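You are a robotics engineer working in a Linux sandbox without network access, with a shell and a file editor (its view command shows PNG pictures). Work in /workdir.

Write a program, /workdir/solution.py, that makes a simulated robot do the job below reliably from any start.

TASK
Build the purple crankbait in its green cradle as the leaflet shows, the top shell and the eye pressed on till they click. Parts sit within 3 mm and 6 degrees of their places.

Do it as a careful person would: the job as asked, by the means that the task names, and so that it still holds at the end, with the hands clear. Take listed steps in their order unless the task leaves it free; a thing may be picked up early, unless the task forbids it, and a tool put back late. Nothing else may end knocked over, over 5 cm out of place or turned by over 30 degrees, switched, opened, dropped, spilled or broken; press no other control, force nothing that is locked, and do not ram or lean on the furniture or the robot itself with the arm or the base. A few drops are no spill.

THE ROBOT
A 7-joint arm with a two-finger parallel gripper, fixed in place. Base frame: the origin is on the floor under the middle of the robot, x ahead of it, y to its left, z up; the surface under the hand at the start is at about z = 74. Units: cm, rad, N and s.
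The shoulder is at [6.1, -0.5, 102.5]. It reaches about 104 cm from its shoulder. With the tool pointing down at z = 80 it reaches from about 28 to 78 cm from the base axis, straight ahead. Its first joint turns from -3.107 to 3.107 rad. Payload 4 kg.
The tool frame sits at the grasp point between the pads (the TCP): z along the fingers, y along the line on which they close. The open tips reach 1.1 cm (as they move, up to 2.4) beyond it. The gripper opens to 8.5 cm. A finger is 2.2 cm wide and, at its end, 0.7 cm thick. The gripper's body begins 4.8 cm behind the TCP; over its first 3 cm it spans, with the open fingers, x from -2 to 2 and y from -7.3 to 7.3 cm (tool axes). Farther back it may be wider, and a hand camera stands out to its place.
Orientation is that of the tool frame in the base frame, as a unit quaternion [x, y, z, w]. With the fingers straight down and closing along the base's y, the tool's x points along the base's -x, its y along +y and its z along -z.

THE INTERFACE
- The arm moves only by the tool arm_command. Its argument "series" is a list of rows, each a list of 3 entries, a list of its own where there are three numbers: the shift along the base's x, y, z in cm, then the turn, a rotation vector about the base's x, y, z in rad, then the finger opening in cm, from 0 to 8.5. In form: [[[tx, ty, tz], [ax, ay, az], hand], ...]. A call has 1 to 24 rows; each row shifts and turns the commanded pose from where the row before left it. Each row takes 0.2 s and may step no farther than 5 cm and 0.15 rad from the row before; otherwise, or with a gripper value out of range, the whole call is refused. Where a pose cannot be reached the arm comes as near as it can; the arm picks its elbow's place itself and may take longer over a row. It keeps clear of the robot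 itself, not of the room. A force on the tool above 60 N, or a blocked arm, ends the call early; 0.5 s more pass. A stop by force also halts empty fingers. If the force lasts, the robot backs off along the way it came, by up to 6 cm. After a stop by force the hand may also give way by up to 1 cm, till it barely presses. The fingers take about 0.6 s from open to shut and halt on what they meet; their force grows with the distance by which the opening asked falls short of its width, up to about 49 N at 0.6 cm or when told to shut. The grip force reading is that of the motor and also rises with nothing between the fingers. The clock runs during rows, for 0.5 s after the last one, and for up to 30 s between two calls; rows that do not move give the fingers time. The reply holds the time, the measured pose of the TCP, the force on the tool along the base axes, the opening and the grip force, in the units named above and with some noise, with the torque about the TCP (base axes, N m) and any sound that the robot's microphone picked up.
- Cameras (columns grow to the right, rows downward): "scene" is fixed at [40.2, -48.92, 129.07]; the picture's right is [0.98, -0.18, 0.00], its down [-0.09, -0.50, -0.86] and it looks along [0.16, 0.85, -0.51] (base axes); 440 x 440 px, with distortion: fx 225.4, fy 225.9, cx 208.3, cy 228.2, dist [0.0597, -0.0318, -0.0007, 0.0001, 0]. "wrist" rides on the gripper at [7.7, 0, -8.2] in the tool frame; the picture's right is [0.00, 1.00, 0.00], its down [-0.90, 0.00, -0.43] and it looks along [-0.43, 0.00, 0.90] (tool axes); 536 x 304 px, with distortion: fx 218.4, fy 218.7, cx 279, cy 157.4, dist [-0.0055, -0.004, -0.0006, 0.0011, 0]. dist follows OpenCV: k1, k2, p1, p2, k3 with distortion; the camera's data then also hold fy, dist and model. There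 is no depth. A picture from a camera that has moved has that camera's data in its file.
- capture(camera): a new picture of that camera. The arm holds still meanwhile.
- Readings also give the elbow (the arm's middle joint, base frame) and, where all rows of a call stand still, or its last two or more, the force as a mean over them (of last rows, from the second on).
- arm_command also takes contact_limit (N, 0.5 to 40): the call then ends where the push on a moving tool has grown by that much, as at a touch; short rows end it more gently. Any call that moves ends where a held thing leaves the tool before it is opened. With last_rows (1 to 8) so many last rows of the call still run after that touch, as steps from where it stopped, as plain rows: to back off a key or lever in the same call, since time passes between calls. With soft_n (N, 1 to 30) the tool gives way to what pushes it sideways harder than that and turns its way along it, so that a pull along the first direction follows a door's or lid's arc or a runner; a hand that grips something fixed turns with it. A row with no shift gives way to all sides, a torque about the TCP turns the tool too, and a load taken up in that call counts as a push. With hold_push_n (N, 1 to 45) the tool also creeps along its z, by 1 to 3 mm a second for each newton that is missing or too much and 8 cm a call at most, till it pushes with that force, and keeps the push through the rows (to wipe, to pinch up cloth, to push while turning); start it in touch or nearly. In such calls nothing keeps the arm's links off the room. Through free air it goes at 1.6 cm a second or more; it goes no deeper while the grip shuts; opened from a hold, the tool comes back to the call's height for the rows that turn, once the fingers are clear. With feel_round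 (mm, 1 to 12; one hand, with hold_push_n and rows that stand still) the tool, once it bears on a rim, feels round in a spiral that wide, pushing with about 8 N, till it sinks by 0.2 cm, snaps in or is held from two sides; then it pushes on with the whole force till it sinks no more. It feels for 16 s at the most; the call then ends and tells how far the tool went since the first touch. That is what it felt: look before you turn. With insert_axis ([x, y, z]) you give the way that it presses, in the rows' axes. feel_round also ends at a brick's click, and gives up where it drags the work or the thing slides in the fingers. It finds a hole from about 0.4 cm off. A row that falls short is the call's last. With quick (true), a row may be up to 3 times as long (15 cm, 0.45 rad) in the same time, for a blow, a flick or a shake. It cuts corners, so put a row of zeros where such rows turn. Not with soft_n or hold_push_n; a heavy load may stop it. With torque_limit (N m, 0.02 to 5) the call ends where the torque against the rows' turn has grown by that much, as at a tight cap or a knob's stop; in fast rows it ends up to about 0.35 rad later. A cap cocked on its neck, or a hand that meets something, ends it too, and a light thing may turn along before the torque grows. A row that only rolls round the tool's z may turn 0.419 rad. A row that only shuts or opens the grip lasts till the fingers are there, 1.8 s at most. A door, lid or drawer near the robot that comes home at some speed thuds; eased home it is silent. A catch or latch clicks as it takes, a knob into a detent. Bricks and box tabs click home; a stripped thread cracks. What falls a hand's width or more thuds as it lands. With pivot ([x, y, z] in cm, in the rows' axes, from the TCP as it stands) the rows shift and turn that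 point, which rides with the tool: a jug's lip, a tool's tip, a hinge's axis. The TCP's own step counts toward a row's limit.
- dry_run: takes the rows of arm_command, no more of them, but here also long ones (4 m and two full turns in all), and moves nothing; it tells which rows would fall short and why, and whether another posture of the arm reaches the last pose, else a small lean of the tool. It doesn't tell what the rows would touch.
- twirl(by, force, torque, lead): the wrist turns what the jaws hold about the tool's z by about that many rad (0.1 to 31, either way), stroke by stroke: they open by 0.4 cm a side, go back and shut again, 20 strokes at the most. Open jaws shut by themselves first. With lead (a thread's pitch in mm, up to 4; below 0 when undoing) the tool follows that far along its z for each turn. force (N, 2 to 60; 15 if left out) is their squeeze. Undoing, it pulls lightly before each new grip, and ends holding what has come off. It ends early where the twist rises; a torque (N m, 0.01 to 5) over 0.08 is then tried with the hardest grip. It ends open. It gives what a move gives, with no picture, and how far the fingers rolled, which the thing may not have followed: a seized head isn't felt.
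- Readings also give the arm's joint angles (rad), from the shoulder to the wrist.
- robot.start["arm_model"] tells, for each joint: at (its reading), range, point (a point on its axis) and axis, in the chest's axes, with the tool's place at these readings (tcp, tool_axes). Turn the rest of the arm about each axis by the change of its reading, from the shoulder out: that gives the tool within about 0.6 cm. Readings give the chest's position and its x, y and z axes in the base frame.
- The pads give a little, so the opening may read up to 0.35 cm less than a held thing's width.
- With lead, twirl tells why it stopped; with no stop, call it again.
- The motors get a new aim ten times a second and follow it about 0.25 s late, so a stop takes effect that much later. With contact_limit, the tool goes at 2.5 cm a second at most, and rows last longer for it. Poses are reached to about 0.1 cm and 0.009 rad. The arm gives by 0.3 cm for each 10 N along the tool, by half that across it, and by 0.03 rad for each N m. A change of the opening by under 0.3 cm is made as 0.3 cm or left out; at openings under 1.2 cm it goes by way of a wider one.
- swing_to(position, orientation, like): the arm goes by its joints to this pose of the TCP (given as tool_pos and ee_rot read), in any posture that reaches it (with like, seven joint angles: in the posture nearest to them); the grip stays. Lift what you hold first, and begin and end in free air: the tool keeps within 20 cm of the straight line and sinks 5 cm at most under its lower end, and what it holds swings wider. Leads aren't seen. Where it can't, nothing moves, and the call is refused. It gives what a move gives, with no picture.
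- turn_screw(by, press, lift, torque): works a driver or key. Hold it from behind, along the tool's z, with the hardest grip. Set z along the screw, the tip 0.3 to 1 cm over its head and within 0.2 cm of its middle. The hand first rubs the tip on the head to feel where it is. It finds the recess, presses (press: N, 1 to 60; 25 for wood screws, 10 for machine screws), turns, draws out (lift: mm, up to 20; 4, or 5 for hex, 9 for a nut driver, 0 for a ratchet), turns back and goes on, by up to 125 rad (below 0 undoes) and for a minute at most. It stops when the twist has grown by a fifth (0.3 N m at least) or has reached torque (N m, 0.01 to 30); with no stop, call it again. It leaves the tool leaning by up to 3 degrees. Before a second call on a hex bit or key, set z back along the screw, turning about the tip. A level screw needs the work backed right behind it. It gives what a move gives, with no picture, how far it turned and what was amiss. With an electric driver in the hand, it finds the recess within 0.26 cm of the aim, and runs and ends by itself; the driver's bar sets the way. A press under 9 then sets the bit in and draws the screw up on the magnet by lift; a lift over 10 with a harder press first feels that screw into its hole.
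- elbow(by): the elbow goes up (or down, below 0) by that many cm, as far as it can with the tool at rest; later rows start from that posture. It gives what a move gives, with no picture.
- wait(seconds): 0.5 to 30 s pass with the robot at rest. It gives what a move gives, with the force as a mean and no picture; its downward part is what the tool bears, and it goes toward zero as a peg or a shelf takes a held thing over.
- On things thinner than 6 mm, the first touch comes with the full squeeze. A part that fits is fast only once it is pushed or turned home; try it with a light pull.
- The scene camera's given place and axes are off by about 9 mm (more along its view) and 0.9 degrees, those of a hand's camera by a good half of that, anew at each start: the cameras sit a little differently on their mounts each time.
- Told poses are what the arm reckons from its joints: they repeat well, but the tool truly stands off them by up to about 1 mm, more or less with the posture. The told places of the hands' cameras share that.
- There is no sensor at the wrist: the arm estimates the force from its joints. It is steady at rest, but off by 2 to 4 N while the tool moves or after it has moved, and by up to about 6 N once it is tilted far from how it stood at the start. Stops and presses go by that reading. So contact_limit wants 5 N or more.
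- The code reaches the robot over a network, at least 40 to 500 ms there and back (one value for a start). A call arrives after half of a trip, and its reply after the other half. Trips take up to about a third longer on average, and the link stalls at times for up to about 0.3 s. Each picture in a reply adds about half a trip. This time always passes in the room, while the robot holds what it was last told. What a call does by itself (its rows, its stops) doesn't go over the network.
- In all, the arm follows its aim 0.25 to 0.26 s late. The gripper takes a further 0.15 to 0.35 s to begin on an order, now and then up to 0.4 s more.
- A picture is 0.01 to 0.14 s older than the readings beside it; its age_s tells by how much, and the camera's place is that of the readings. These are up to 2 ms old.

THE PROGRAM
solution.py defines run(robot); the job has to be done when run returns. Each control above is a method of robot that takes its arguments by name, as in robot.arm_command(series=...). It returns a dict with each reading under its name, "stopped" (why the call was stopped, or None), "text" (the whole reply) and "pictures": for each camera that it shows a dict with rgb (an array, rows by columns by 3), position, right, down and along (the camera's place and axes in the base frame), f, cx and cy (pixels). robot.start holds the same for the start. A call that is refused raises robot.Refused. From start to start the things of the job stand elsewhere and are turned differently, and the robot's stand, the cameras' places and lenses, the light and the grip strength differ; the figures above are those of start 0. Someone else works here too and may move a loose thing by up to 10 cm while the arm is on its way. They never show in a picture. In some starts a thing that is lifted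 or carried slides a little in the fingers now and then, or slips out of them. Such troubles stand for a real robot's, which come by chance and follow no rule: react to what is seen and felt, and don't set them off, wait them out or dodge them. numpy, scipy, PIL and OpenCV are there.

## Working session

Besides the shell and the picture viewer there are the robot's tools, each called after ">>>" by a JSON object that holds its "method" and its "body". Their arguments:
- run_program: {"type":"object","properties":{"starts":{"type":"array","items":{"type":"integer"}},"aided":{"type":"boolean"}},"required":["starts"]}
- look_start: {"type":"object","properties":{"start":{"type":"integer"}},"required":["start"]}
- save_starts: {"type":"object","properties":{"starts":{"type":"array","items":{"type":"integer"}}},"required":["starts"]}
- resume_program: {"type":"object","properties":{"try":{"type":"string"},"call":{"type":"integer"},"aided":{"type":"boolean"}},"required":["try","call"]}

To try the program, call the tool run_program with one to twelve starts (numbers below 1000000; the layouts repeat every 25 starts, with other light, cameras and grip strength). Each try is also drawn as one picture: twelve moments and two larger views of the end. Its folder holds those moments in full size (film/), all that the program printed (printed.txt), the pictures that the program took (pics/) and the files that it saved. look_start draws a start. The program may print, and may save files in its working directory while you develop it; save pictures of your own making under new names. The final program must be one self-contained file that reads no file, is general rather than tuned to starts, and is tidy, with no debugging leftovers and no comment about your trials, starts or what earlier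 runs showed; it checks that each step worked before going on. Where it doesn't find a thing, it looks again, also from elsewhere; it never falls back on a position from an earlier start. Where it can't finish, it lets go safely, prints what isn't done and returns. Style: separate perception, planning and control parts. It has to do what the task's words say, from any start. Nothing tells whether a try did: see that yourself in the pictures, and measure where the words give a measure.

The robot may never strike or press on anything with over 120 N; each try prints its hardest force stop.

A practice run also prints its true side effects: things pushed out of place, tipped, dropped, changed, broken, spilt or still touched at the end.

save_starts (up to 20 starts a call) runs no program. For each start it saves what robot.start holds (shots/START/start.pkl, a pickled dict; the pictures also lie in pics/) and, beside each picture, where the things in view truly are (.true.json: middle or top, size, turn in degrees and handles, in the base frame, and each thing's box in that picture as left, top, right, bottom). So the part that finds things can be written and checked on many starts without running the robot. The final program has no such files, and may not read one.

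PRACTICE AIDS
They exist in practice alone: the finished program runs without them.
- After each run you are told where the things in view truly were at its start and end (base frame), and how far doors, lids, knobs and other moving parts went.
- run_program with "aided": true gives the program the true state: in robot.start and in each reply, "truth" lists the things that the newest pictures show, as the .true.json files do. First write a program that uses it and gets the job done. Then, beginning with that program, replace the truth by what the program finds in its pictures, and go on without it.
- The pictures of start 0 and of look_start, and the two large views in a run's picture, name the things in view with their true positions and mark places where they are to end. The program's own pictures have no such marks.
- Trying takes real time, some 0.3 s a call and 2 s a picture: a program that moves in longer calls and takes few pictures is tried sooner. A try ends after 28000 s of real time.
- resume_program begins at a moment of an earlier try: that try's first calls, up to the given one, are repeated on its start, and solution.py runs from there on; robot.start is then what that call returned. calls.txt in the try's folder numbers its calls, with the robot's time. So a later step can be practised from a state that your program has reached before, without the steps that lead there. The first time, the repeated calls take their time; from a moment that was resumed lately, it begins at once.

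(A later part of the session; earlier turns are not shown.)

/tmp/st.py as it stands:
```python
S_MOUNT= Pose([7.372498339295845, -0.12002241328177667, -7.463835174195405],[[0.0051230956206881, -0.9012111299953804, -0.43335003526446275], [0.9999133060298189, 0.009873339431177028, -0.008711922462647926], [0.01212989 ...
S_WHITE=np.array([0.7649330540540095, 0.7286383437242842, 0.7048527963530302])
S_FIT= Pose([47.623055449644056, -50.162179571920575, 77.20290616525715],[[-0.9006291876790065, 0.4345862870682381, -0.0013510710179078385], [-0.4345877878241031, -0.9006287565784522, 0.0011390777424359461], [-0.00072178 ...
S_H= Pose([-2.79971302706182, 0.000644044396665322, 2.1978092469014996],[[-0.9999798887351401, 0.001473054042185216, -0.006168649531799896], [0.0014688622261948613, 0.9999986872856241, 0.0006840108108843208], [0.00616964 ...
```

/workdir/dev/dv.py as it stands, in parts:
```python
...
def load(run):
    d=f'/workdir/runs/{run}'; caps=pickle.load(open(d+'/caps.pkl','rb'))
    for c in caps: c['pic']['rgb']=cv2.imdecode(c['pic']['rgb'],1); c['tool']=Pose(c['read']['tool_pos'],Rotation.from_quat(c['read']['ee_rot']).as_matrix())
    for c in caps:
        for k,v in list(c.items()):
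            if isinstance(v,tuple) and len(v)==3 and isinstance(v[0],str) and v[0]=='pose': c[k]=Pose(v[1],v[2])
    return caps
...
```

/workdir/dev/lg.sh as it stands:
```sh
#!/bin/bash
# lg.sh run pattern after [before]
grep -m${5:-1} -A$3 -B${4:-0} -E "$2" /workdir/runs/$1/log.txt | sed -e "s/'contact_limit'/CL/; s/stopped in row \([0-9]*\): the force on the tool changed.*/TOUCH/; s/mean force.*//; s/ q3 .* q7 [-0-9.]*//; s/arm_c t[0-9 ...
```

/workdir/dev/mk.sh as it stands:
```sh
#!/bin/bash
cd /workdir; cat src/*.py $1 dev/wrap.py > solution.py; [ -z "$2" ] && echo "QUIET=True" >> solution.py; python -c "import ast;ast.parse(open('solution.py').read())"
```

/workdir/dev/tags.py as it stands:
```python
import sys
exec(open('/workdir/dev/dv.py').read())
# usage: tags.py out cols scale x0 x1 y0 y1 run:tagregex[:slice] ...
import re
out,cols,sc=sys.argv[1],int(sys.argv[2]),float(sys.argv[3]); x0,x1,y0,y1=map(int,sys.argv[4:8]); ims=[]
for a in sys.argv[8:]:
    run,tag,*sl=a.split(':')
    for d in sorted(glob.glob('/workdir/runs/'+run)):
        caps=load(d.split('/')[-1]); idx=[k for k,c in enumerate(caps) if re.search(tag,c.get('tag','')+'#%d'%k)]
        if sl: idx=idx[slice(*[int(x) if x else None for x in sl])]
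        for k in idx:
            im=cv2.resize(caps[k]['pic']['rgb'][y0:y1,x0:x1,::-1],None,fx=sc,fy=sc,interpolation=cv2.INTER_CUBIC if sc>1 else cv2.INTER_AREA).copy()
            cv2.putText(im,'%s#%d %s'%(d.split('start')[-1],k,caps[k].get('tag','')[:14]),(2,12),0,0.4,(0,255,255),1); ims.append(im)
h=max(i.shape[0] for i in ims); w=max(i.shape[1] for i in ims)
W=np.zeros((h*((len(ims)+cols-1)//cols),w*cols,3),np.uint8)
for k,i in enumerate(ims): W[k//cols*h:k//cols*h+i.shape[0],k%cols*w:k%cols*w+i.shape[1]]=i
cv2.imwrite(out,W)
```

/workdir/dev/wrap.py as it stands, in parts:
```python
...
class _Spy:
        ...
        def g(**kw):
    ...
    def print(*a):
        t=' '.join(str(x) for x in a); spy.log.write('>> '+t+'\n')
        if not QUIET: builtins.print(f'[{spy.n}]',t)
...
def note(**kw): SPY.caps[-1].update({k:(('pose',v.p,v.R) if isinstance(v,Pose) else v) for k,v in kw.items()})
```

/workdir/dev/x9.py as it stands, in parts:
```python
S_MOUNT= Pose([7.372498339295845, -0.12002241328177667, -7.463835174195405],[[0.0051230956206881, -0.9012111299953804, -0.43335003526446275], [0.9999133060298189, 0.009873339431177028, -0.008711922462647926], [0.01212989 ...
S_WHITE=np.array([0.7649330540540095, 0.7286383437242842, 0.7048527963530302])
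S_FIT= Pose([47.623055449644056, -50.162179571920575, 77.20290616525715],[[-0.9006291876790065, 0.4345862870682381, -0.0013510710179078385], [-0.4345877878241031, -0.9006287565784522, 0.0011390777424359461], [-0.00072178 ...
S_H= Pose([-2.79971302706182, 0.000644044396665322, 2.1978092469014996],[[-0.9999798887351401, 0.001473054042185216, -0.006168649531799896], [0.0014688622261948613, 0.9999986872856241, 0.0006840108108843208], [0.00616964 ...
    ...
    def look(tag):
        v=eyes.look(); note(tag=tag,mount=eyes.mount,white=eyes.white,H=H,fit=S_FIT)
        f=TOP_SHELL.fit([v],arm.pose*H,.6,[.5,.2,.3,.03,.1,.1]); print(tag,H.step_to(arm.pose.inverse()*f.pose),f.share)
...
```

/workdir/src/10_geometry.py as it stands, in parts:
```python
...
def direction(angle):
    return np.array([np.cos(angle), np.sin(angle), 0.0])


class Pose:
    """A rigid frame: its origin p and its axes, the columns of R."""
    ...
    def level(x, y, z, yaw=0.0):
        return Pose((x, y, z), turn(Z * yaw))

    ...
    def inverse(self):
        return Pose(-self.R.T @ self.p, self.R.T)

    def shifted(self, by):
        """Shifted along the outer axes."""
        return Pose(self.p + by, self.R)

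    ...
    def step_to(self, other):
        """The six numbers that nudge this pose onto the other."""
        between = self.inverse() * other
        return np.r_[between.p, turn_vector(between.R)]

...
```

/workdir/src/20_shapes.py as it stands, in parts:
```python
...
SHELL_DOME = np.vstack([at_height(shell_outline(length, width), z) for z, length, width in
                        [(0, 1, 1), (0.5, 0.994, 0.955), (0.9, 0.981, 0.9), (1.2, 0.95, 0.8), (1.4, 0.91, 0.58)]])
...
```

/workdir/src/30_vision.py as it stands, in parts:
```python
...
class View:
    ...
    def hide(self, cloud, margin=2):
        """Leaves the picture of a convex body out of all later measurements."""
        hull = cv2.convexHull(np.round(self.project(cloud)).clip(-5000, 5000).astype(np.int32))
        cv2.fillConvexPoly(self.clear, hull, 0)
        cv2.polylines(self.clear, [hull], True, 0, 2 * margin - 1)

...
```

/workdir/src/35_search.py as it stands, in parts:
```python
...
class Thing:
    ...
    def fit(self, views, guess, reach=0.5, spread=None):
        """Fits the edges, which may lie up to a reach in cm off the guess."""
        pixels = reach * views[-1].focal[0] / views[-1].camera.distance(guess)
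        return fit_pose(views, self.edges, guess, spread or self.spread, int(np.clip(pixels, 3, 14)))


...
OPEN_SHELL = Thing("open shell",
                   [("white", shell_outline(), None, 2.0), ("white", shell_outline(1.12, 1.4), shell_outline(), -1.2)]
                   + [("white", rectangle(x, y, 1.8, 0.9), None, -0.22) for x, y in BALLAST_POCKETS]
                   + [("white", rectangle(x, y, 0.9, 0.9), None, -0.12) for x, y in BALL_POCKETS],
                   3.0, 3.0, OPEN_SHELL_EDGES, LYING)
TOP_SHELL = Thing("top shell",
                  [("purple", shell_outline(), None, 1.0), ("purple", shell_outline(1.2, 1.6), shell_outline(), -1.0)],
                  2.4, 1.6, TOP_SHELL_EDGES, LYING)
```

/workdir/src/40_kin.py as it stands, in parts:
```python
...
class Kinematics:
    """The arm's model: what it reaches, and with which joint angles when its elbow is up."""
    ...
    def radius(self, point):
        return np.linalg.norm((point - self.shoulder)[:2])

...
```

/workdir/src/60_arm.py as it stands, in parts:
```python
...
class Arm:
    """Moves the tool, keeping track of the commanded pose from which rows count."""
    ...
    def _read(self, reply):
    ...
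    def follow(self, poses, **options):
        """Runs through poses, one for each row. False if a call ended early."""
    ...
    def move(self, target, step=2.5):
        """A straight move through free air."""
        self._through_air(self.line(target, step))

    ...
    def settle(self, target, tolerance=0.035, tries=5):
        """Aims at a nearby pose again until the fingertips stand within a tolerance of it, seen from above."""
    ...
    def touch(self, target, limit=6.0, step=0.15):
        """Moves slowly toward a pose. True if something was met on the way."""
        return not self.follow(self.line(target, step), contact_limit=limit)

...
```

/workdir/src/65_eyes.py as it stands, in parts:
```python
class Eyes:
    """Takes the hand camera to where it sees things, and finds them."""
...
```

```bash
cd /workdir && cat > /tmp/body.py <<'E'
SETTLED=[1,1,0.04,0.002,0.002,0.1]
def run(robot):
    arm=Arm(robot); eyes=Eyes(robot,arm); eyes.mount,eyes.white=S_MOUNT,S_WHITE; arm.opening=4.24
    H=S_H; sh=S_FIT; K=arm.kinematics
    def measure():
        nonlocal H,sh
        t=sh*H.inverse(); arm.move(t.shifted(Z*3.2),1); side=min((t.R[:,1],-t.R[:,1]),key=lambda d:K.radius(t.p+d)); arm.move(t.shifted(Z*3.5-3*direction(t.yaw)+6*side))
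        v=eyes.look(); f=TOP_SHELL.fit([v],arm.pose*H,.6,[.5,.2,.3,.03,.1,.1]); H=arm.pose.inverse()*f.pose; v.hide(f.pose(SHELL_DOME)); g=OPEN_SHELL.fit([v],sh,.6,SETTLED); sh=g.pose
        note(tag='m',mount=eyes.mount,white=eyes.white,H=H,fit=sh)
        print('   H',S_H.step_to(H),'open',S_FIT.step_to(sh)[[0,1,5]]); arm.move(t.shifted(Z*3.2))
    rel=lambda:sh.step_to(arm.pose*H)
    for mode in ('rub','feel'):
      for dx,dy,dyaw in ((-.08,0,0),(.1,.1,0),(0,-.12,.01),(-.1,.1,-.01),(.15,-.05,0)):
        measure()
        t=sh*Pose.level(dx,dy,0,dyaw)*H.inverse(); arm.settle(t.shifted(Z*1.15)); arm.touch(t.shifted(-Z*.6),5); print(mode,'touch',rel())
        if mode=='feel':
            r=robot.arm_command(series=[[[0,0,0],[0,0,0],4.24]]*2,hold_push_n=9,feel_round=3); arm._read(r); arm.aim=arm.pose; print('   ->',rel(),r['time_s'],r['text'][-250:].split('\n')[-1])
        else:
            c=arm.pose.shifted(-Z*.3)
            for r0 in (.05,.15,.25):
                ps=[c.shifted((r0+.1*k/24)*direction(k*np.pi/4))*Pose.level(0,0,0,.015*np.sin(k*1.9)) for k in range(24)]
                arm.follow(ps); print('   ->',rel(),arm.force)
                if arm.pose.p[2]<c.p[2]+.1: break
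            arm.touch(arm.aim.shifted(-Z*1),5); print('   => ',rel())
    measure()
E
cat /tmp/st.py /tmp/body.py > dev/x9.py && dev/mk.sh dev/x9.py v
```

```text
(no output)
```

>>> {"method": "resume_program", "body": {"try": "011_start2", "call": 287}}

```text
start 2: the program ran to its end; ended at 610 s after 94 calls; force stops 0; side effects: wc upper is still touched; picture: runs/013_start2/film.png
truly, at the start (base frame, cm): lure cradle middle [47.4, -50.1, 75.2], turned -154.0 degrees; open lure shell middle [61.0, -21.3, 76.7], turned -166.0 degrees; rattle ball middle [24.9, -56.2, 76.5], turned -51.0 degrees; rattle ball middle [21.0, -59.4, 76.5], turned -51.0 degrees; rattle ball middle [17.1, -62.5, 76.5], turned -51.0 degrees; lead ballast middle [32.5, -65.8, 76.7], turned -51.0 degrees; lead ballast middle [28.6, -68.9, 76.7], turned -51.0 degrees; brass swivel middle [28.4, -60.6, 76.5], turned -51.0 degrees; brass swivel middle [24.5, -63.7, 76.5], turned -51.0 degrees; brass swivel middle [20.6, -66.8, 76.5], turned -51.0 degrees; diving lip middle [24.3, -73.9, 77.2], turned -51.0 degrees; top lure shell middle [65.7, -30.8, 76.5], turned -144.0 degrees; crankbait eye middle [15.4, -66.7, 76.3], turned -141.0 degrees; fittings board middle [24.7, -65.6, 75.2], turned -141.0 degrees
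truly, at the end (base frame, cm): lure cradle middle [47.5, -50.1, 75.2], turned -154.0 degrees; open lure shell middle [47.4, -50.1, 76.7], turned -154.0 degrees; brass swivel middle [54.9, -46.8, 77.2], turned 25.0 degrees; diving lip middle [53.2, -44.1, 77.2], turned 71.0 degrees; top lure shell middle [47.4, -49.9, 80.4], turned -153.0 degrees; crankbait eye middle [15.3, -66.7, 76.3], turned -141.0 degrees; crankbait leaflet middle [64.1, -65.0, 87.3], turned -133.0 degrees; shell board middle [62.7, -26.7, 75.3], turned -144.0 degrees; fittings board middle [24.7, -65.6, 75.2], turned -141.0 degrees
-0.005] open [0.015 0.104 0.013]
[35] rub touch [-0.007 -0.046  0.594  0.004 -0.003  0.005]
[36]    -> [-0.018 -0.01   0.567 -0.    -0.004  0.007] [-1.1 -1.4  4.8]
[37]    -> [-0.021 -0.024  0.57  -0.005 -0.005  0.008] [-1.   0.4  5. ]
[38]    -> [-0.019 -0.008  0.562 -0.003 -0.005  0.005] [-3.4  3.3  5.3]
[39]    =>  [-0.026  0.002  0.579 -0.007 -0.004  0.006]
[42]    H [-0.056 -0.013 -0.238 -0.002  0.09  -0.006] open [-0.013  0.169  0.012]
[50] rub touch [-0.141  0.163  0.58  -0.     0.004 -0.009]
[51]    -> [-0.084  0.076  0.513 -0.005  0.003 -0.012] [-3.8  2.8  6.4]
[52]    -> [-0.041  0.083  0.467 -0.007  0.001 -0.02 ] [-6.2  3.6  5. ]
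[53]    -> [-0.056  0.116  0.488 -0.01  -0.002 -0.014] [-6.7  3.7  6.6]
[54]    =>  [-0.082  0.177  0.503 -0.007 -0.001 -0.018]
[57]    H [-0.039 -0.06  -0.358 -0.006  0.132 -0.026] open [-0.025  0.076  0.014]
[65] rub touch [ 0.136 -0.03   0.123  0.004 -0.005  0.004]
[66]    -> [0.1   0.014 0.094 0.003 0.002 0.004] [-2.8  1.8  5.7]
[67]    -> [ 0.054  0.037  0.102  0.002  0.002 -0.002] [-3.8  2.3  4.7]
[68]    -> [ 0.101  0.054  0.121 -0.003 -0.001 -0.005] [-4.6  3.5  6. ]
[69]    =>  [ 0.083  0.048  0.132 -0.003 -0.001 -0.002]
[72]    H [-0.045 -0.061 -0.331 -0.005  0.124 -0.026] open [0.039 0.142 0.011]
[79] feel touch [-0.131  0.077  0.692 -0.001  0.002  0.003]
[80]    -> [ 0.262 -0.471  0.142  0.002 -0.011 -0.007] 576.0 stopped in row 2: it sank and bears again, or is held from two sides; the commanded pose is now the measured one
[83]    H [-0.026 -0.063 -0.361 -0.011  0.125 -0.025] open [ 0.274 -0.287  0.015]
[91] feel touch [ 0.111  0.128  0.126  0.001 -0.001  0.   ]
[92]    -> [ 0.006  0.27   0.125  0.004 -0.    -0.049] 607.1 chest axes: [[1.0, 0.0, 0.0002], [0.0, 1.0, -0.0002], [-0.0002, 0.0002, 1.0]]
Traceback (most recent call last):
  File "solution.py", line 1028, in run
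    try: _run(spy)
         ~~~~^^^^^
  File "solution.py", line 978, in run
    measure()
    ~~~~~~~^^
  File "solution.py", line 971, in measure
    t=sh*H.inverse(); arm.move(t.shifted(Z*3.2),1); side=min((t.R[:,1],-t.R[:,1]),key=lambda d:K.radius(t.p+d)); arm.move(t.shifted(Z*3.5-3*direction(t.yaw)+6*side))
                      ~~~~~~~~^^^^^^^^^^^^^^^^^^^^
  File "solution.py", line 831, in move
    self._through_air(self.line(target, step))
    ~~~~~~~~~~~~~~~~~^^^^^^^^^^^^^^^^^^^^^^^^^
  File "solution.py", line 826, in _through_air
    raise Trouble("the arm fell short of a pose")
<run_path>.Trouble: the arm fell short of a pose
```

```bash
cd /workdir && head -16 runs/013_start2/printed.txt | cut -c1-150; dev/lg.sh 013_start2 '^79 ' 20 | grep -v '^>>'
```

```text
[3]    H [ 0.024 -0.006 -0.023 -0.005 -0.001 -0.001] open [-0.034  0.042 -0.001]
[10] rub touch [-0.127  0.023  0.633 -0.001  0.003 -0.   ]
[11]    -> [-0.001  0.142  0.599  0.003 -0.007  0.002] [-1.6 -1.3  5.1]
[12]    -> [ 0.033  0.16   0.548  0.001 -0.006 -0.   ] [-3.2  0.6  3.6]
[13]    -> [ 0.025  0.157  0.555 -0.005 -0.009 -0.002] [-4.8  1.6  6.6]
[14]    =>  [ 0.033  0.143  0.574 -0.007 -0.008 -0.004]
[17]    H [-0.005 -0.004 -0.148 -0.002  0.05  -0.002] open [0.    0.115 0.016]
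[21] rub touch [ 0.088  0.14   0.655 -0.002  0.001 -0.006]
[22]    -> [ 0.076  0.018  0.555 -0.007  0.005 -0.002] [-1.9  1.4  4.5]
[23]    -> [ 0.083  0.033  0.232 -0.012 -0.005 -0.   ] [-2.8  2.3  0. ]
[24]    =>  [ 0.048  0.037  0.138 -0.009 -0.003 -0.002]
[27]    H [-0.006 -0.014 -0.146 -0.006  0.044 -0.005] open [0.015 0.104 0.013]
[35] rub touch [-0.007 -0.046  0.594  0.004 -0.003  0.005]
[36]    -> [-0.018 -0.01   0.567 -0.    -0.004  0.007] [-1.1 -1.4  4.8]
[37]    -> [-0.021 -0.024  0.57  -0.005 -0.005  0.008] [-1.   0.4  5. ]
[38]    -> [-0.019 -0.008  0.562 -0.003 -0.005  0.005] [-3.4  3.3  5.3]
79 {CL: 5, d: [-0.01, -0.0, -1.74], g: 4.24} p[50.52, -48.94, 80.09] F[0.3, -0.5, 1.0] gap 5.12/43.8 TOUCH
80 {hold_push_n: 9, feel_round: 3, d: [0, 0, 0], g: 4.24} p[49.96, -48.63, 79.5] F[-0.1, -0.6, 0.8] gap 5.12/43.9 
81 {d: [0.42, -0.3, 3.09], g: 4.24} p[50.37, -49.0, 82.55] F[0.2, -1.3, -0.4] gap 5.12/43.9 
82 {d: [-5.45, 3.93, 0.29], g: 4.24} p[44.84, -45.02, 82.92] F[0.5, -0.8, -0.4] gap 5.12/44.1 
83 capture #6
84 {d: [5.47, -3.91, -0.29], g: 4.24} p[50.39, -48.98, 82.55] F[-1.5, -0.7, -0.9] gap 5.12/43.8 
85 {d: [-0.43, 0.19, -2.03], g: 4.24} p[49.98, -48.81, 80.59] F[-0.5, -1.1, 0.2] gap 5.12/44.0 
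86 {d: [-0.01, 0.01, -0.01], g: 4.24} p[49.95, -48.79, 80.55] F[-0.9, -0.8, -0.5] gap 5.12/44.2 
87 {d: [-0.0, 0.01, -0.0], g: 4.24} p[49.94, -48.79, 80.59] F[-0.4, -1.0, 0.5] gap 5.12/43.4 
88 {d: [0.0, 0.01, -0.01], g: 4.24} p[49.94, -48.79, 80.58] F[-0.4, -1.0, 0.6] gap 5.12/43.5 
89 {d: [0.0, 0.01, -0.01], g: 4.24} p[49.96, -48.8, 80.44] F[-0.1, -0.5, -0.9] gap 5.12/43.5 
90 {d: [-0.0, 0.01, 0.03], g: 4.24} p[49.9, -48.78, 80.52] F[0.4, 0.2, -1.6] gap 5.12/44.2 
91 {CL: 5, d: [0.01, 0.01, -1.74], g: 4.24} p[49.95, -48.78, 79.52] F[-0.1, -0.2, 1.1] gap 5.12/44.2 TOUCH
92 {hold_push_n: 9, feel_round: 3, d: [0, 0, 0], g: 4.24} p[50.17, -48.99, 79.52] F[-1.0, -0.6, 10.6] gap 5.12/43.6 
93 {d: [-0.18, 0.37, 3.08], g: 4.24} p[49.96, -48.54, 81.94] F[0.0, -0.2, -1.4] gap 5.12/44.3 
94 {d: [0.0, 0.0, 0.0], g: 4.24} p[50.01, -48.56, 81.89] F[0.1, -0.5, -1.4] gap 5.12/43.6 
```

```bash
cd /workdir && cat > /tmp/q.py <<'E'
exec(open('/workdir/dev/dv.py').read())
for s in range(25):
    T=json.load(open(glob.glob(f'/workdir/shots/{s}/pics/*scene*.true.json')[0]))
    T=T if isinstance(T,list) else T.get('things',T)
    d={t['name']:t for t in T}
    o=''
    for n in ('open lure shell','top lure shell','shell board','lure cradle','fittings board'):
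        t=d.get(n); o+=' | '+(('%5.1f %5.1f %4.1f %4d t%s'%(*t['centre'],t['yaw'],t.get('tilt'))) if t else '-')
    print(s,o)
print(sorted(d)); print(T[0])
E
python /tmp/q.py
```

```text
0  |  66.6  52.0 76.7   83 t7 |  74.8  57.0 75.9   97 t7 | - |  65.6  19.2 75.2 -175 t0 | -
1  |  54.2  26.3 76.7 -110 t0 |  62.6  27.5 76.4   67 t7 | - |  53.8  -5.3 75.2  -73 t0 | -
2  |  61.0 -21.3 76.7 -166 t0 |  65.7 -30.8 76.5 -144 t0 | - |  47.4 -50.1 75.2 -154 t0 |  24.7 -65.6 75.2 -141 t0
3  |  50.5 -23.5 76.5   72 t11 |  64.3 -25.0 76.5 -101 t0 | - |  41.1 -48.3 75.2  -61 t0 |  22.5 -65.4 75.2 -138 t0
4  |  55.2  67.5 76.3  126 t10 |  66.7  54.8 76.5 -112 t0 | - |  65.8  25.9 75.2   11 t0 |  65.6  -0.9 75.2 -104 t0
5  |  78.3 -30.1 76.7 -144 t0 |  81.9 -37.6 76.5 -149 t0 |  81.0 -33.8 75.3 -144 t0 |  42.4 -49.1 75.2  -31 t0 | -
6  |   6.9  75.6 76.2  -52 t9 |  20.9  78.4 76.5  -34 t0 | - |  35.8  58.8 75.2 -122 t0 |  58.1  37.5 75.2  -58 t0
7  |  64.1  38.8 76.6  146 t10 |  74.7  47.3 76.5  -58 t0 | - |  67.4   9.0 75.2 -175 t0 |  69.2 -12.7 75.2  -94 t0
8  |  51.3  19.6 76.1  178 t0 |  65.1  17.9 76.5  -97 t0 | - |  56.4  -7.1 75.2  160 t0 |  54.4 -39.0 75.2  -62 t0
9  |  48.0  18.2 76.1  163 t0 |  62.5  24.6 76.5   92 t0 |  56.1  25.9 75.3  -91 t0 |  64.7  -1.9 75.2   82 t0 | -
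10  |  51.6  44.7 76.4  -25 t7 |  62.0  31.5 76.3 -155 t5 | - |  58.7   9.2 75.2   28 t0 |  60.8 -17.1 75.2  -94 t0
11  |  55.5 -20.4 76.6   71 t14 |  63.7 -31.6 76.5 -126 t0 | - |  40.5 -45.5 75.2  105 t0 | -
12  |  68.7 -53.9 76.5  -19 t12 |  65.2 -68.0 76.4  -51 t7 | - |  34.7 -56.1 75.2  -82 t0 |   7.9 -63.9 75.2 -179 t0
13  |   8.7  81.9 76.6   70 t10 |  22.5  83.5 76.5  -71 t0 | - |  38.5  57.3 75.2  126 t0 |  57.6  38.1 75.2  -54 t0
14  |  51.5  37.8 76.1 -111 t0 |  65.4  28.3 76.5  -94 t0 |  60.4  28.6 75.3  -94 t0 |  62.2  -0.4 75.2  -77 t0 | -
15  |  61.2  28.6 76.5  -89 t10 |  69.8  23.7 76.5  -98 t0 | - |  57.8 -10.0 75.2 -105 t0 | -
16  |  62.8  21.3 76.5   28 t7 |  70.1  33.8 76.3 -165 t8 | - |  55.0  -0.2 75.2 -179 t0 | -
17  |  58.6 -50.7 76.4  141 t10 |  59.2 -66.4 76.5 -174 t0 | - |  27.9 -61.4 75.2  -88 t0 | -
18  |  50.2  22.6 76.1 -162 t0 |  61.9  33.4 76.5  -69 t0 | - |  62.5   6.5 75.2    2 t0 |  61.0 -20.9 75.2  -91 t0
19  |  67.1 -16.1 76.6  108 t7 |  72.7 -29.0 76.5 -129 t0 |  68.8 -25.8 75.3 -129 t0 |  49.2 -43.5 75.2 -135 t0 | -
20  |  56.0 -16.3 76.1  -20 t0 |  62.0 -31.7 76.5 -143 t0 | - |  38.8 -47.9 75.2  166 t0 |  19.9 -65.7 75.2 -132 t0
21  |  58.2  24.1 76.7  -93 t0 |  67.7  23.6 76.5  -93 t0 |  62.7  23.9 75.3  -93 t0 |  55.7  -4.8 75.2 -116 t0 | -
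22  |  51.8  42.6 76.1 -144 t0 |  47.8  27.0 75.9  164 t0 | - |  60.1   0.8 75.2  -23 t0 |  58.8 -25.1 75.2  -93 t0
23  |  68.5 -17.2 76.5  -16 t14 |  69.7 -31.7 76.5 -153 t0 |  67.4 -27.3 75.3 -153 t0 |  41.3 -48.3 75.2  -33 t0 | -
24  |  47.1  42.1 76.5  135 t4 |  59.1  46.5 76.5  -86 t0 |  55.8  43.1 75.3  -80 t0 |  59.4  17.1 75.2   36 t0 |  65.5 -10.4 75.2  -92 t0
['brass swivel', 'crankbait eye', 'diving lip', 'fittings board', 'lure cradle', 'open lure shell', 'rattle ball', 'shell board', 'top lure shell']
{'name': 'lure cradle', 'centre': [59.4, 17.1, 75.2], 'size': [25.0, 13.0, 2.4], 'yaw': 36.0, 'tilt': 0, 'foot_top_z': [74.0, 76.4], 'box': [132, 173, 206, 225]}
```

```bash
cd /workdir && python dev/tags.py /tmp/v/a.png 3 1 0 536 0 304 '011_start5:pick (ballast|ratt|swiv|div|eye):0:10' '011_start5:pick open:0:2'
```

```text
(no output)
```

View /tmp/v/a.png

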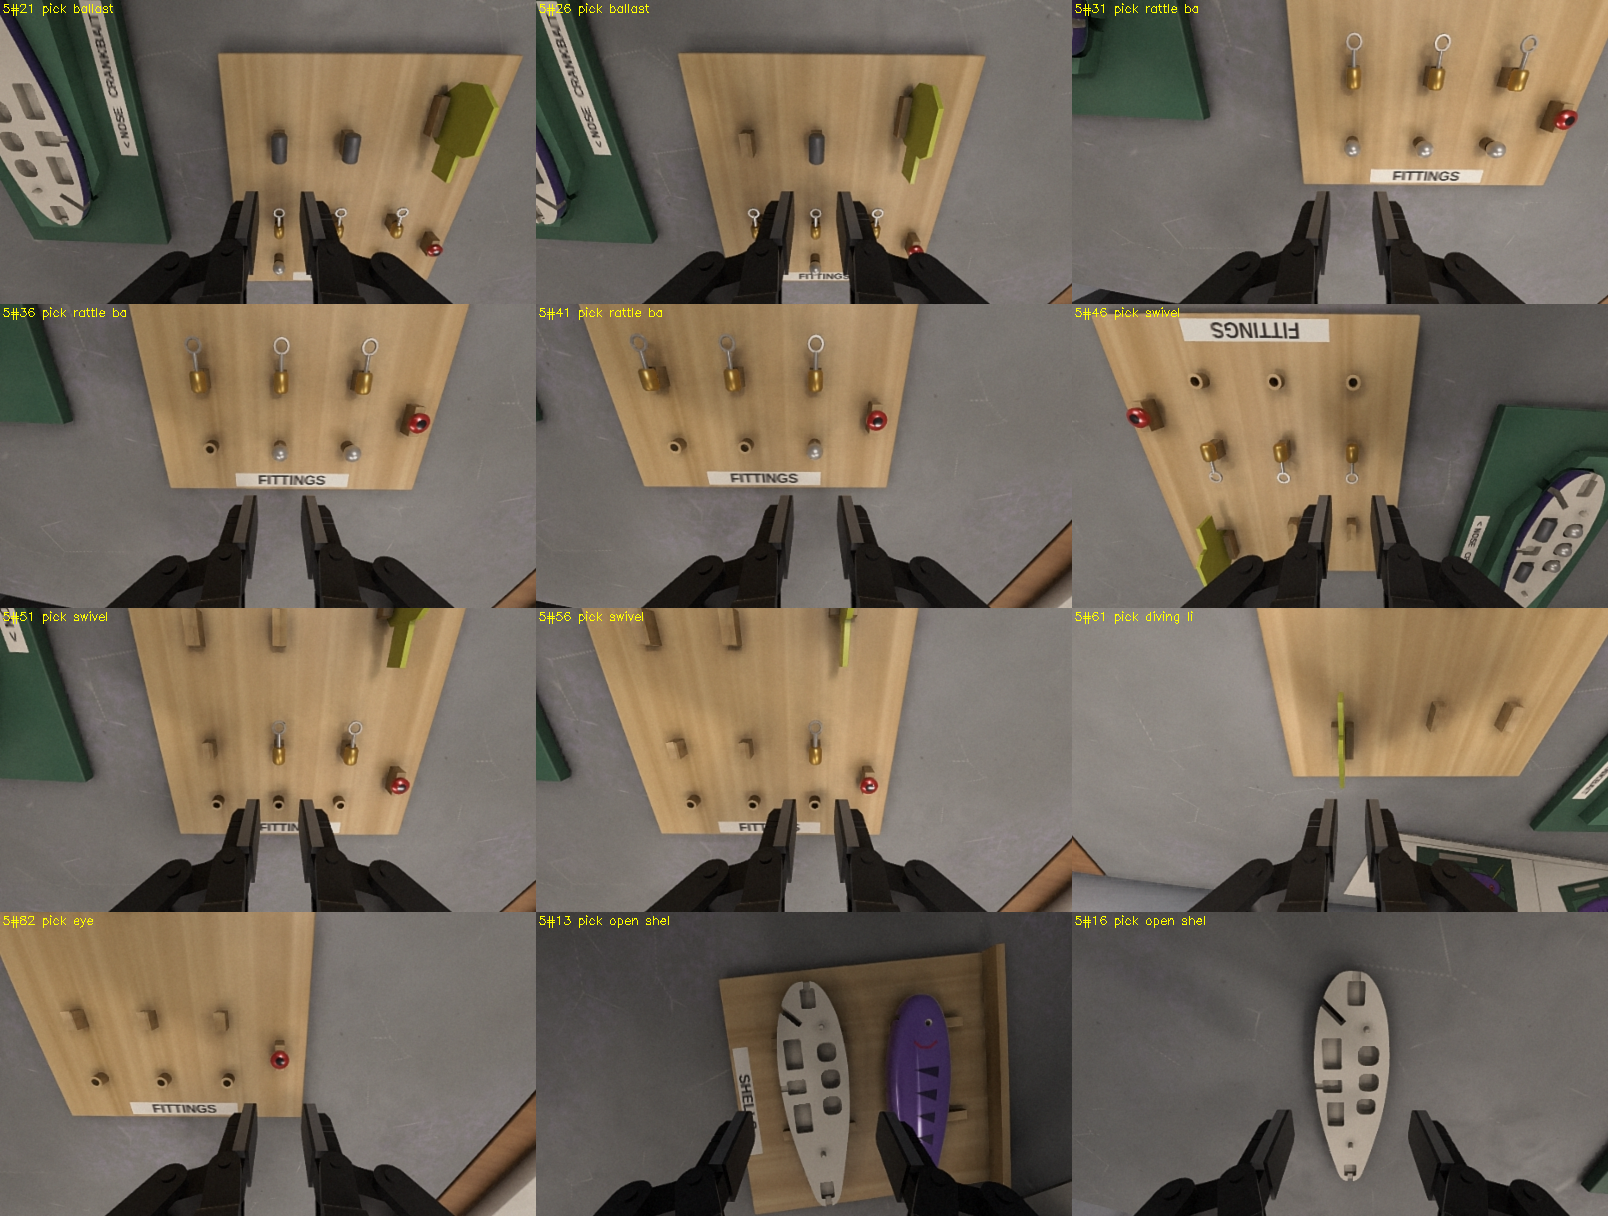

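```bash
cd /workdir && python dev/tags.py /tmp/v/a.png 5 2.4 215 345 130 260 '011_start8:gripped (ballast|ratt|swiv|div|eye):1:10:2' '011_start8:hand (ballast|ratt|swiv|div|eye):1:10:2' '011_start8:low (ballast|ratt|swiv|div|eye):1:10:2' '011_start8:(gripped|hand|low) div' '011_start10:(hand) (ballast|ratt):1:3' && python dev/tags.py /tmp/v/b.png 3 1 0 536 0 304 '011_start[346]:drop:1:4'
```

```text
(no output)
```

View /tmp/v/a.png

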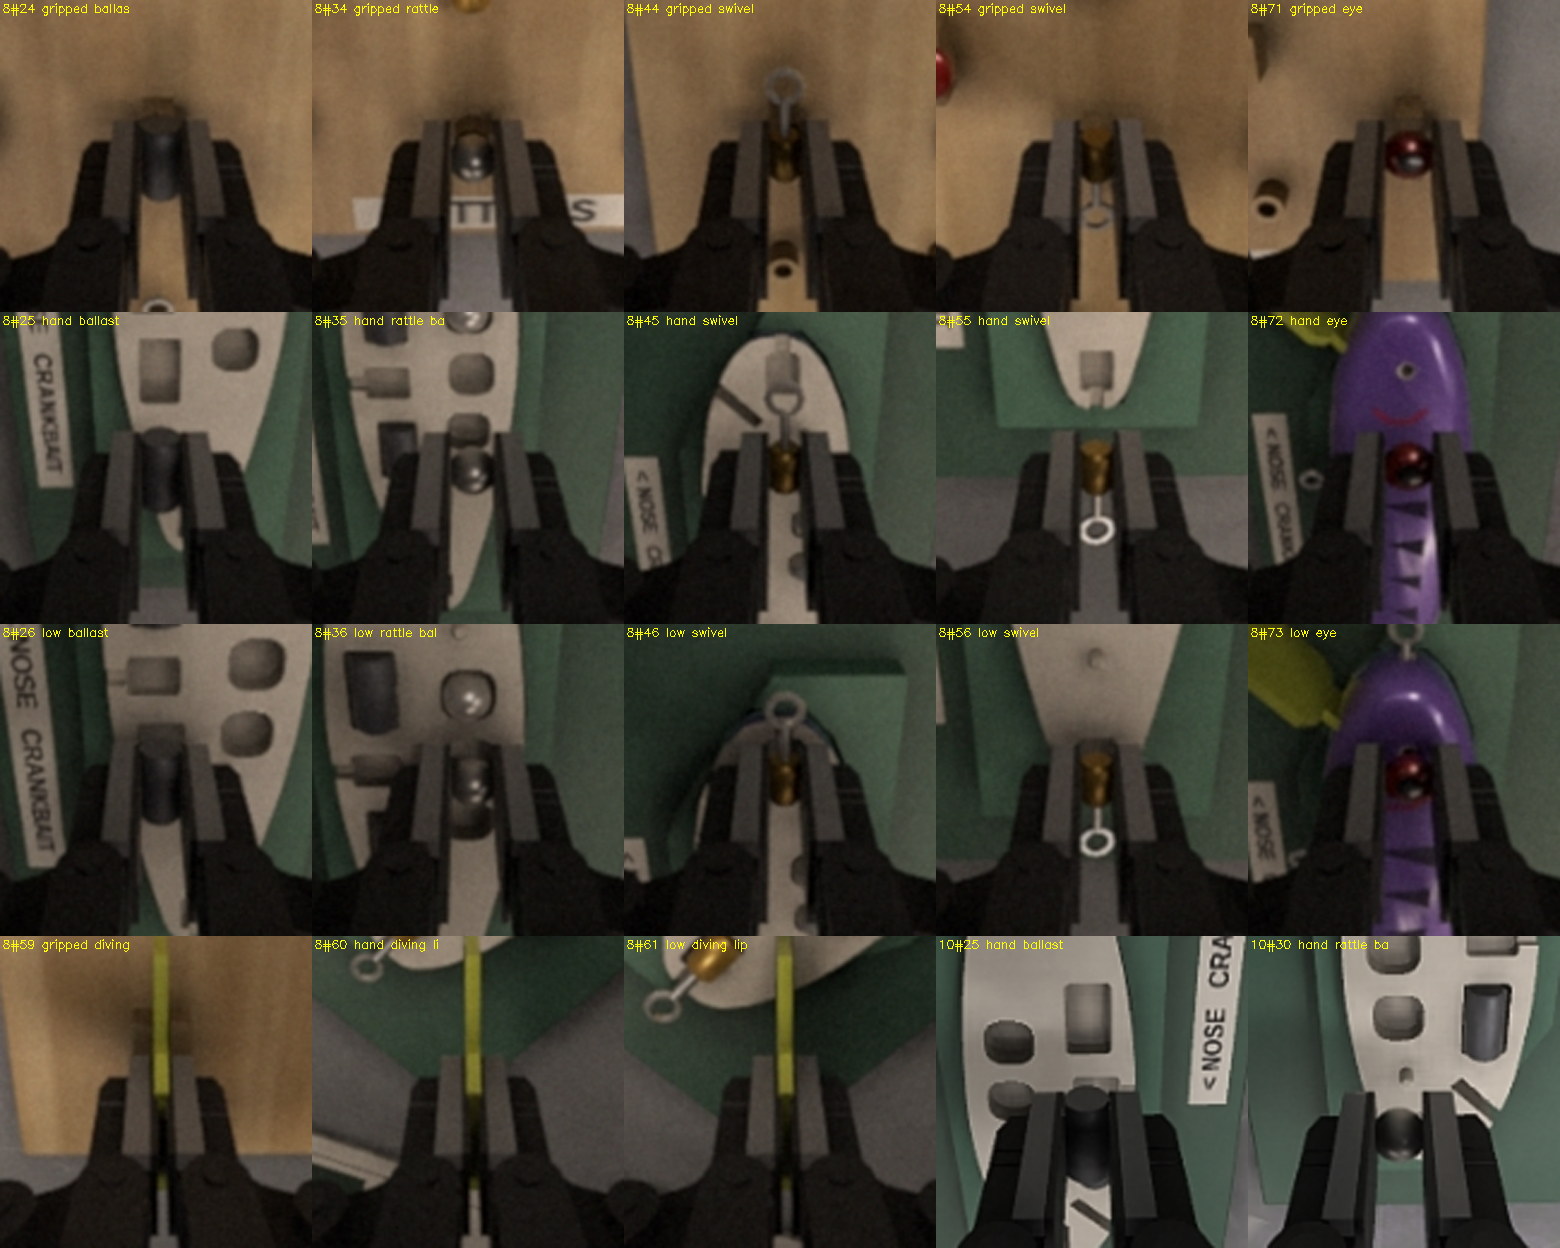

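View /tmp/v/b.png

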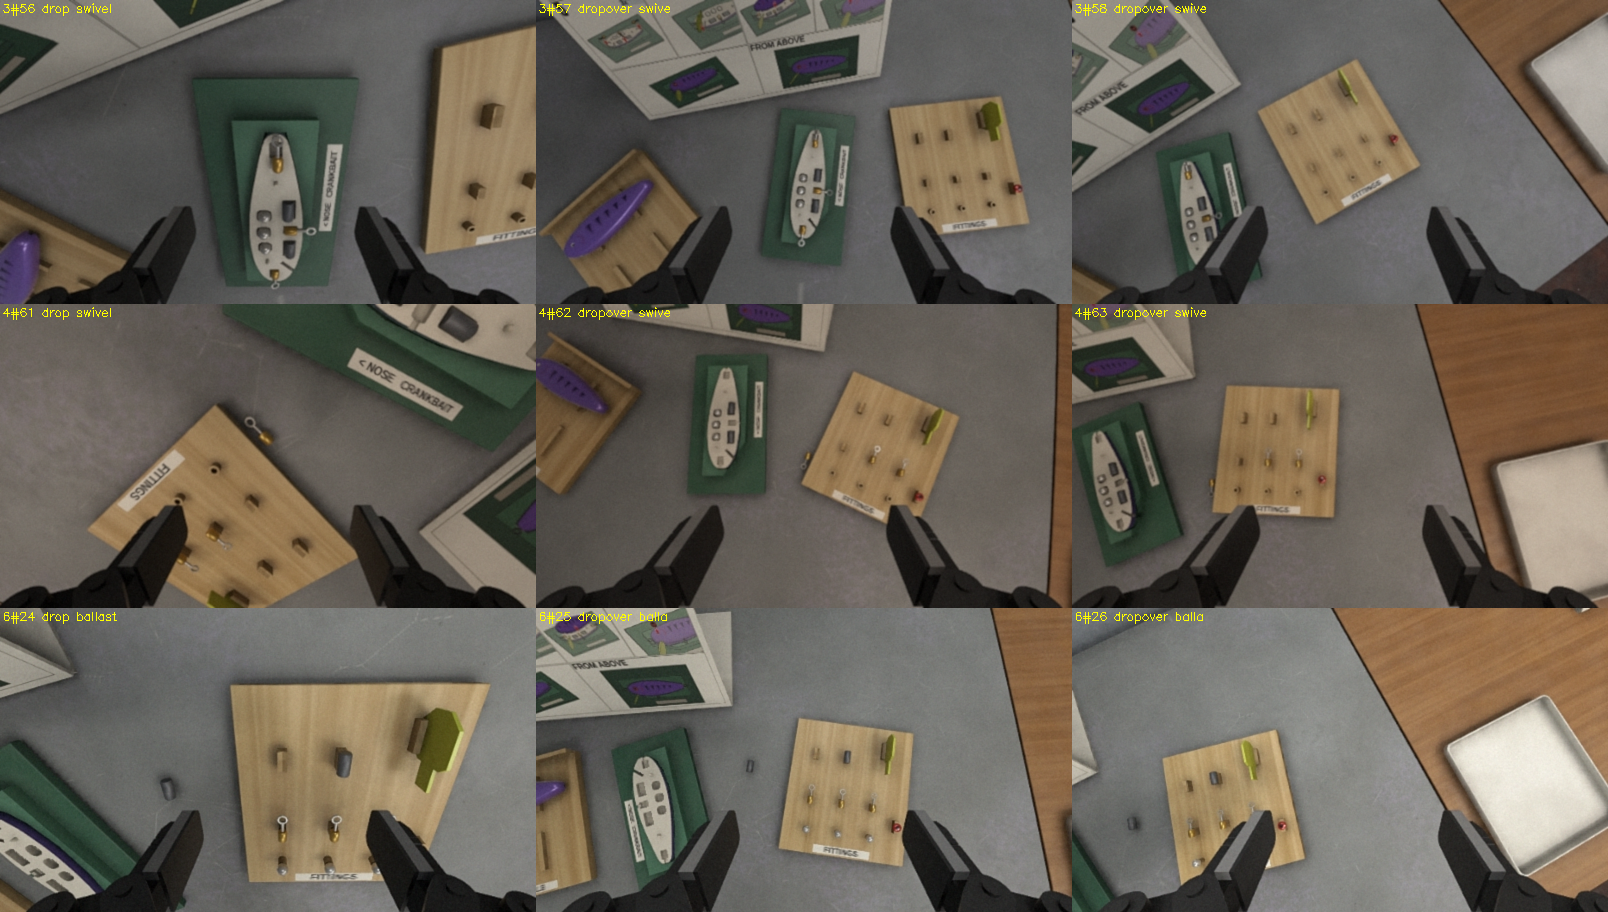

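```bash
cd /workdir && tail -32 runs/011_start0/log.txt | cut -c1-260 | grep -v '^ ' | head -20; python - <<'E'
exec(open('/workdir/dev/dv.py').read())
st=pickle.load(open('/workdir/shots/0/start.pkl','rb')); K=Kinematics(st); print(K.limits.T,K.upper,K.fore,K.hand,K.shoulder)
for s in range(0,25,3):
    K=Kinematics(pickle.load(open(f'/workdir/shots/{s}/start.pkl','rb'))); print(s,K.shoulder)
E
python dev/tags.py /tmp/v/a.png 3 1 0 536 0 304 '011_start0:top shell' '011_start9:top shell:0:3' '011_start6:top shell:0:3'
```

```text
306 arm_c t469.3 {'d': [-1.79, -1.19, 2.1], 'g': 6.06} p[40.54, 29.09, 78.43] F[-1.1, -0.7, -1.5] gap 6.09/0.0 q3 -1.501 q7 1.368 
>> grip top shell True [-2.8    0.     2.293] y0.00 p0.00 r0.00 6.436639999999999
307 arm_c t470.3 {'d': [0.0, 0.0, 8.55], 'g': 6.06} p[40.56, 29.09, 78.44] F[-1.1, -0.6, -1.6] gap 6.09/0.0 q3 -1.499 q7 1.367 out of reach, approached as far as the arm can: row 1 (row 1: joint 4 at its end (1 is at the shoulder); short by 2.2 cm and 0.0 r
308 arm_c t471.7 {'d': [0.0, 0.0, 0.0], 'g': 6.06} p[40.56, 29.08, 78.43] F[-1.2, -0.7, -1.5] gap 6.09/0.0 q3 -1.499 q7 1.367 mean force: [-1.18, -0.68, -1.55]
>> CRASH Traceback (most recent call last):
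<run_path>.Trouble: the arm fell short of a pose
[[-3.054 -2.199 -3.054  0.035 -3.054 -2.042 -3.054]
 [ 3.054  2.199  3.054  2.531  3.054  2.042  3.054]] 42.07994653038429 31.435242960728015 30.95001615508464 [  5.99  -0.01 102.49]
0 [  5.99  -0.01 102.49]
3 [  6.     -0.018 102.48 ]
6 [  5.99    0.009 102.48 ]
9 [  6.01   0.01 102.48]
12 [  6.     0.   102.48]
15 [  6.     0.   102.48]
18 [  5.99   0.02 102.47]
21 [  6.     0.01 102.46]
24 [  5.99   0.   102.47]
```

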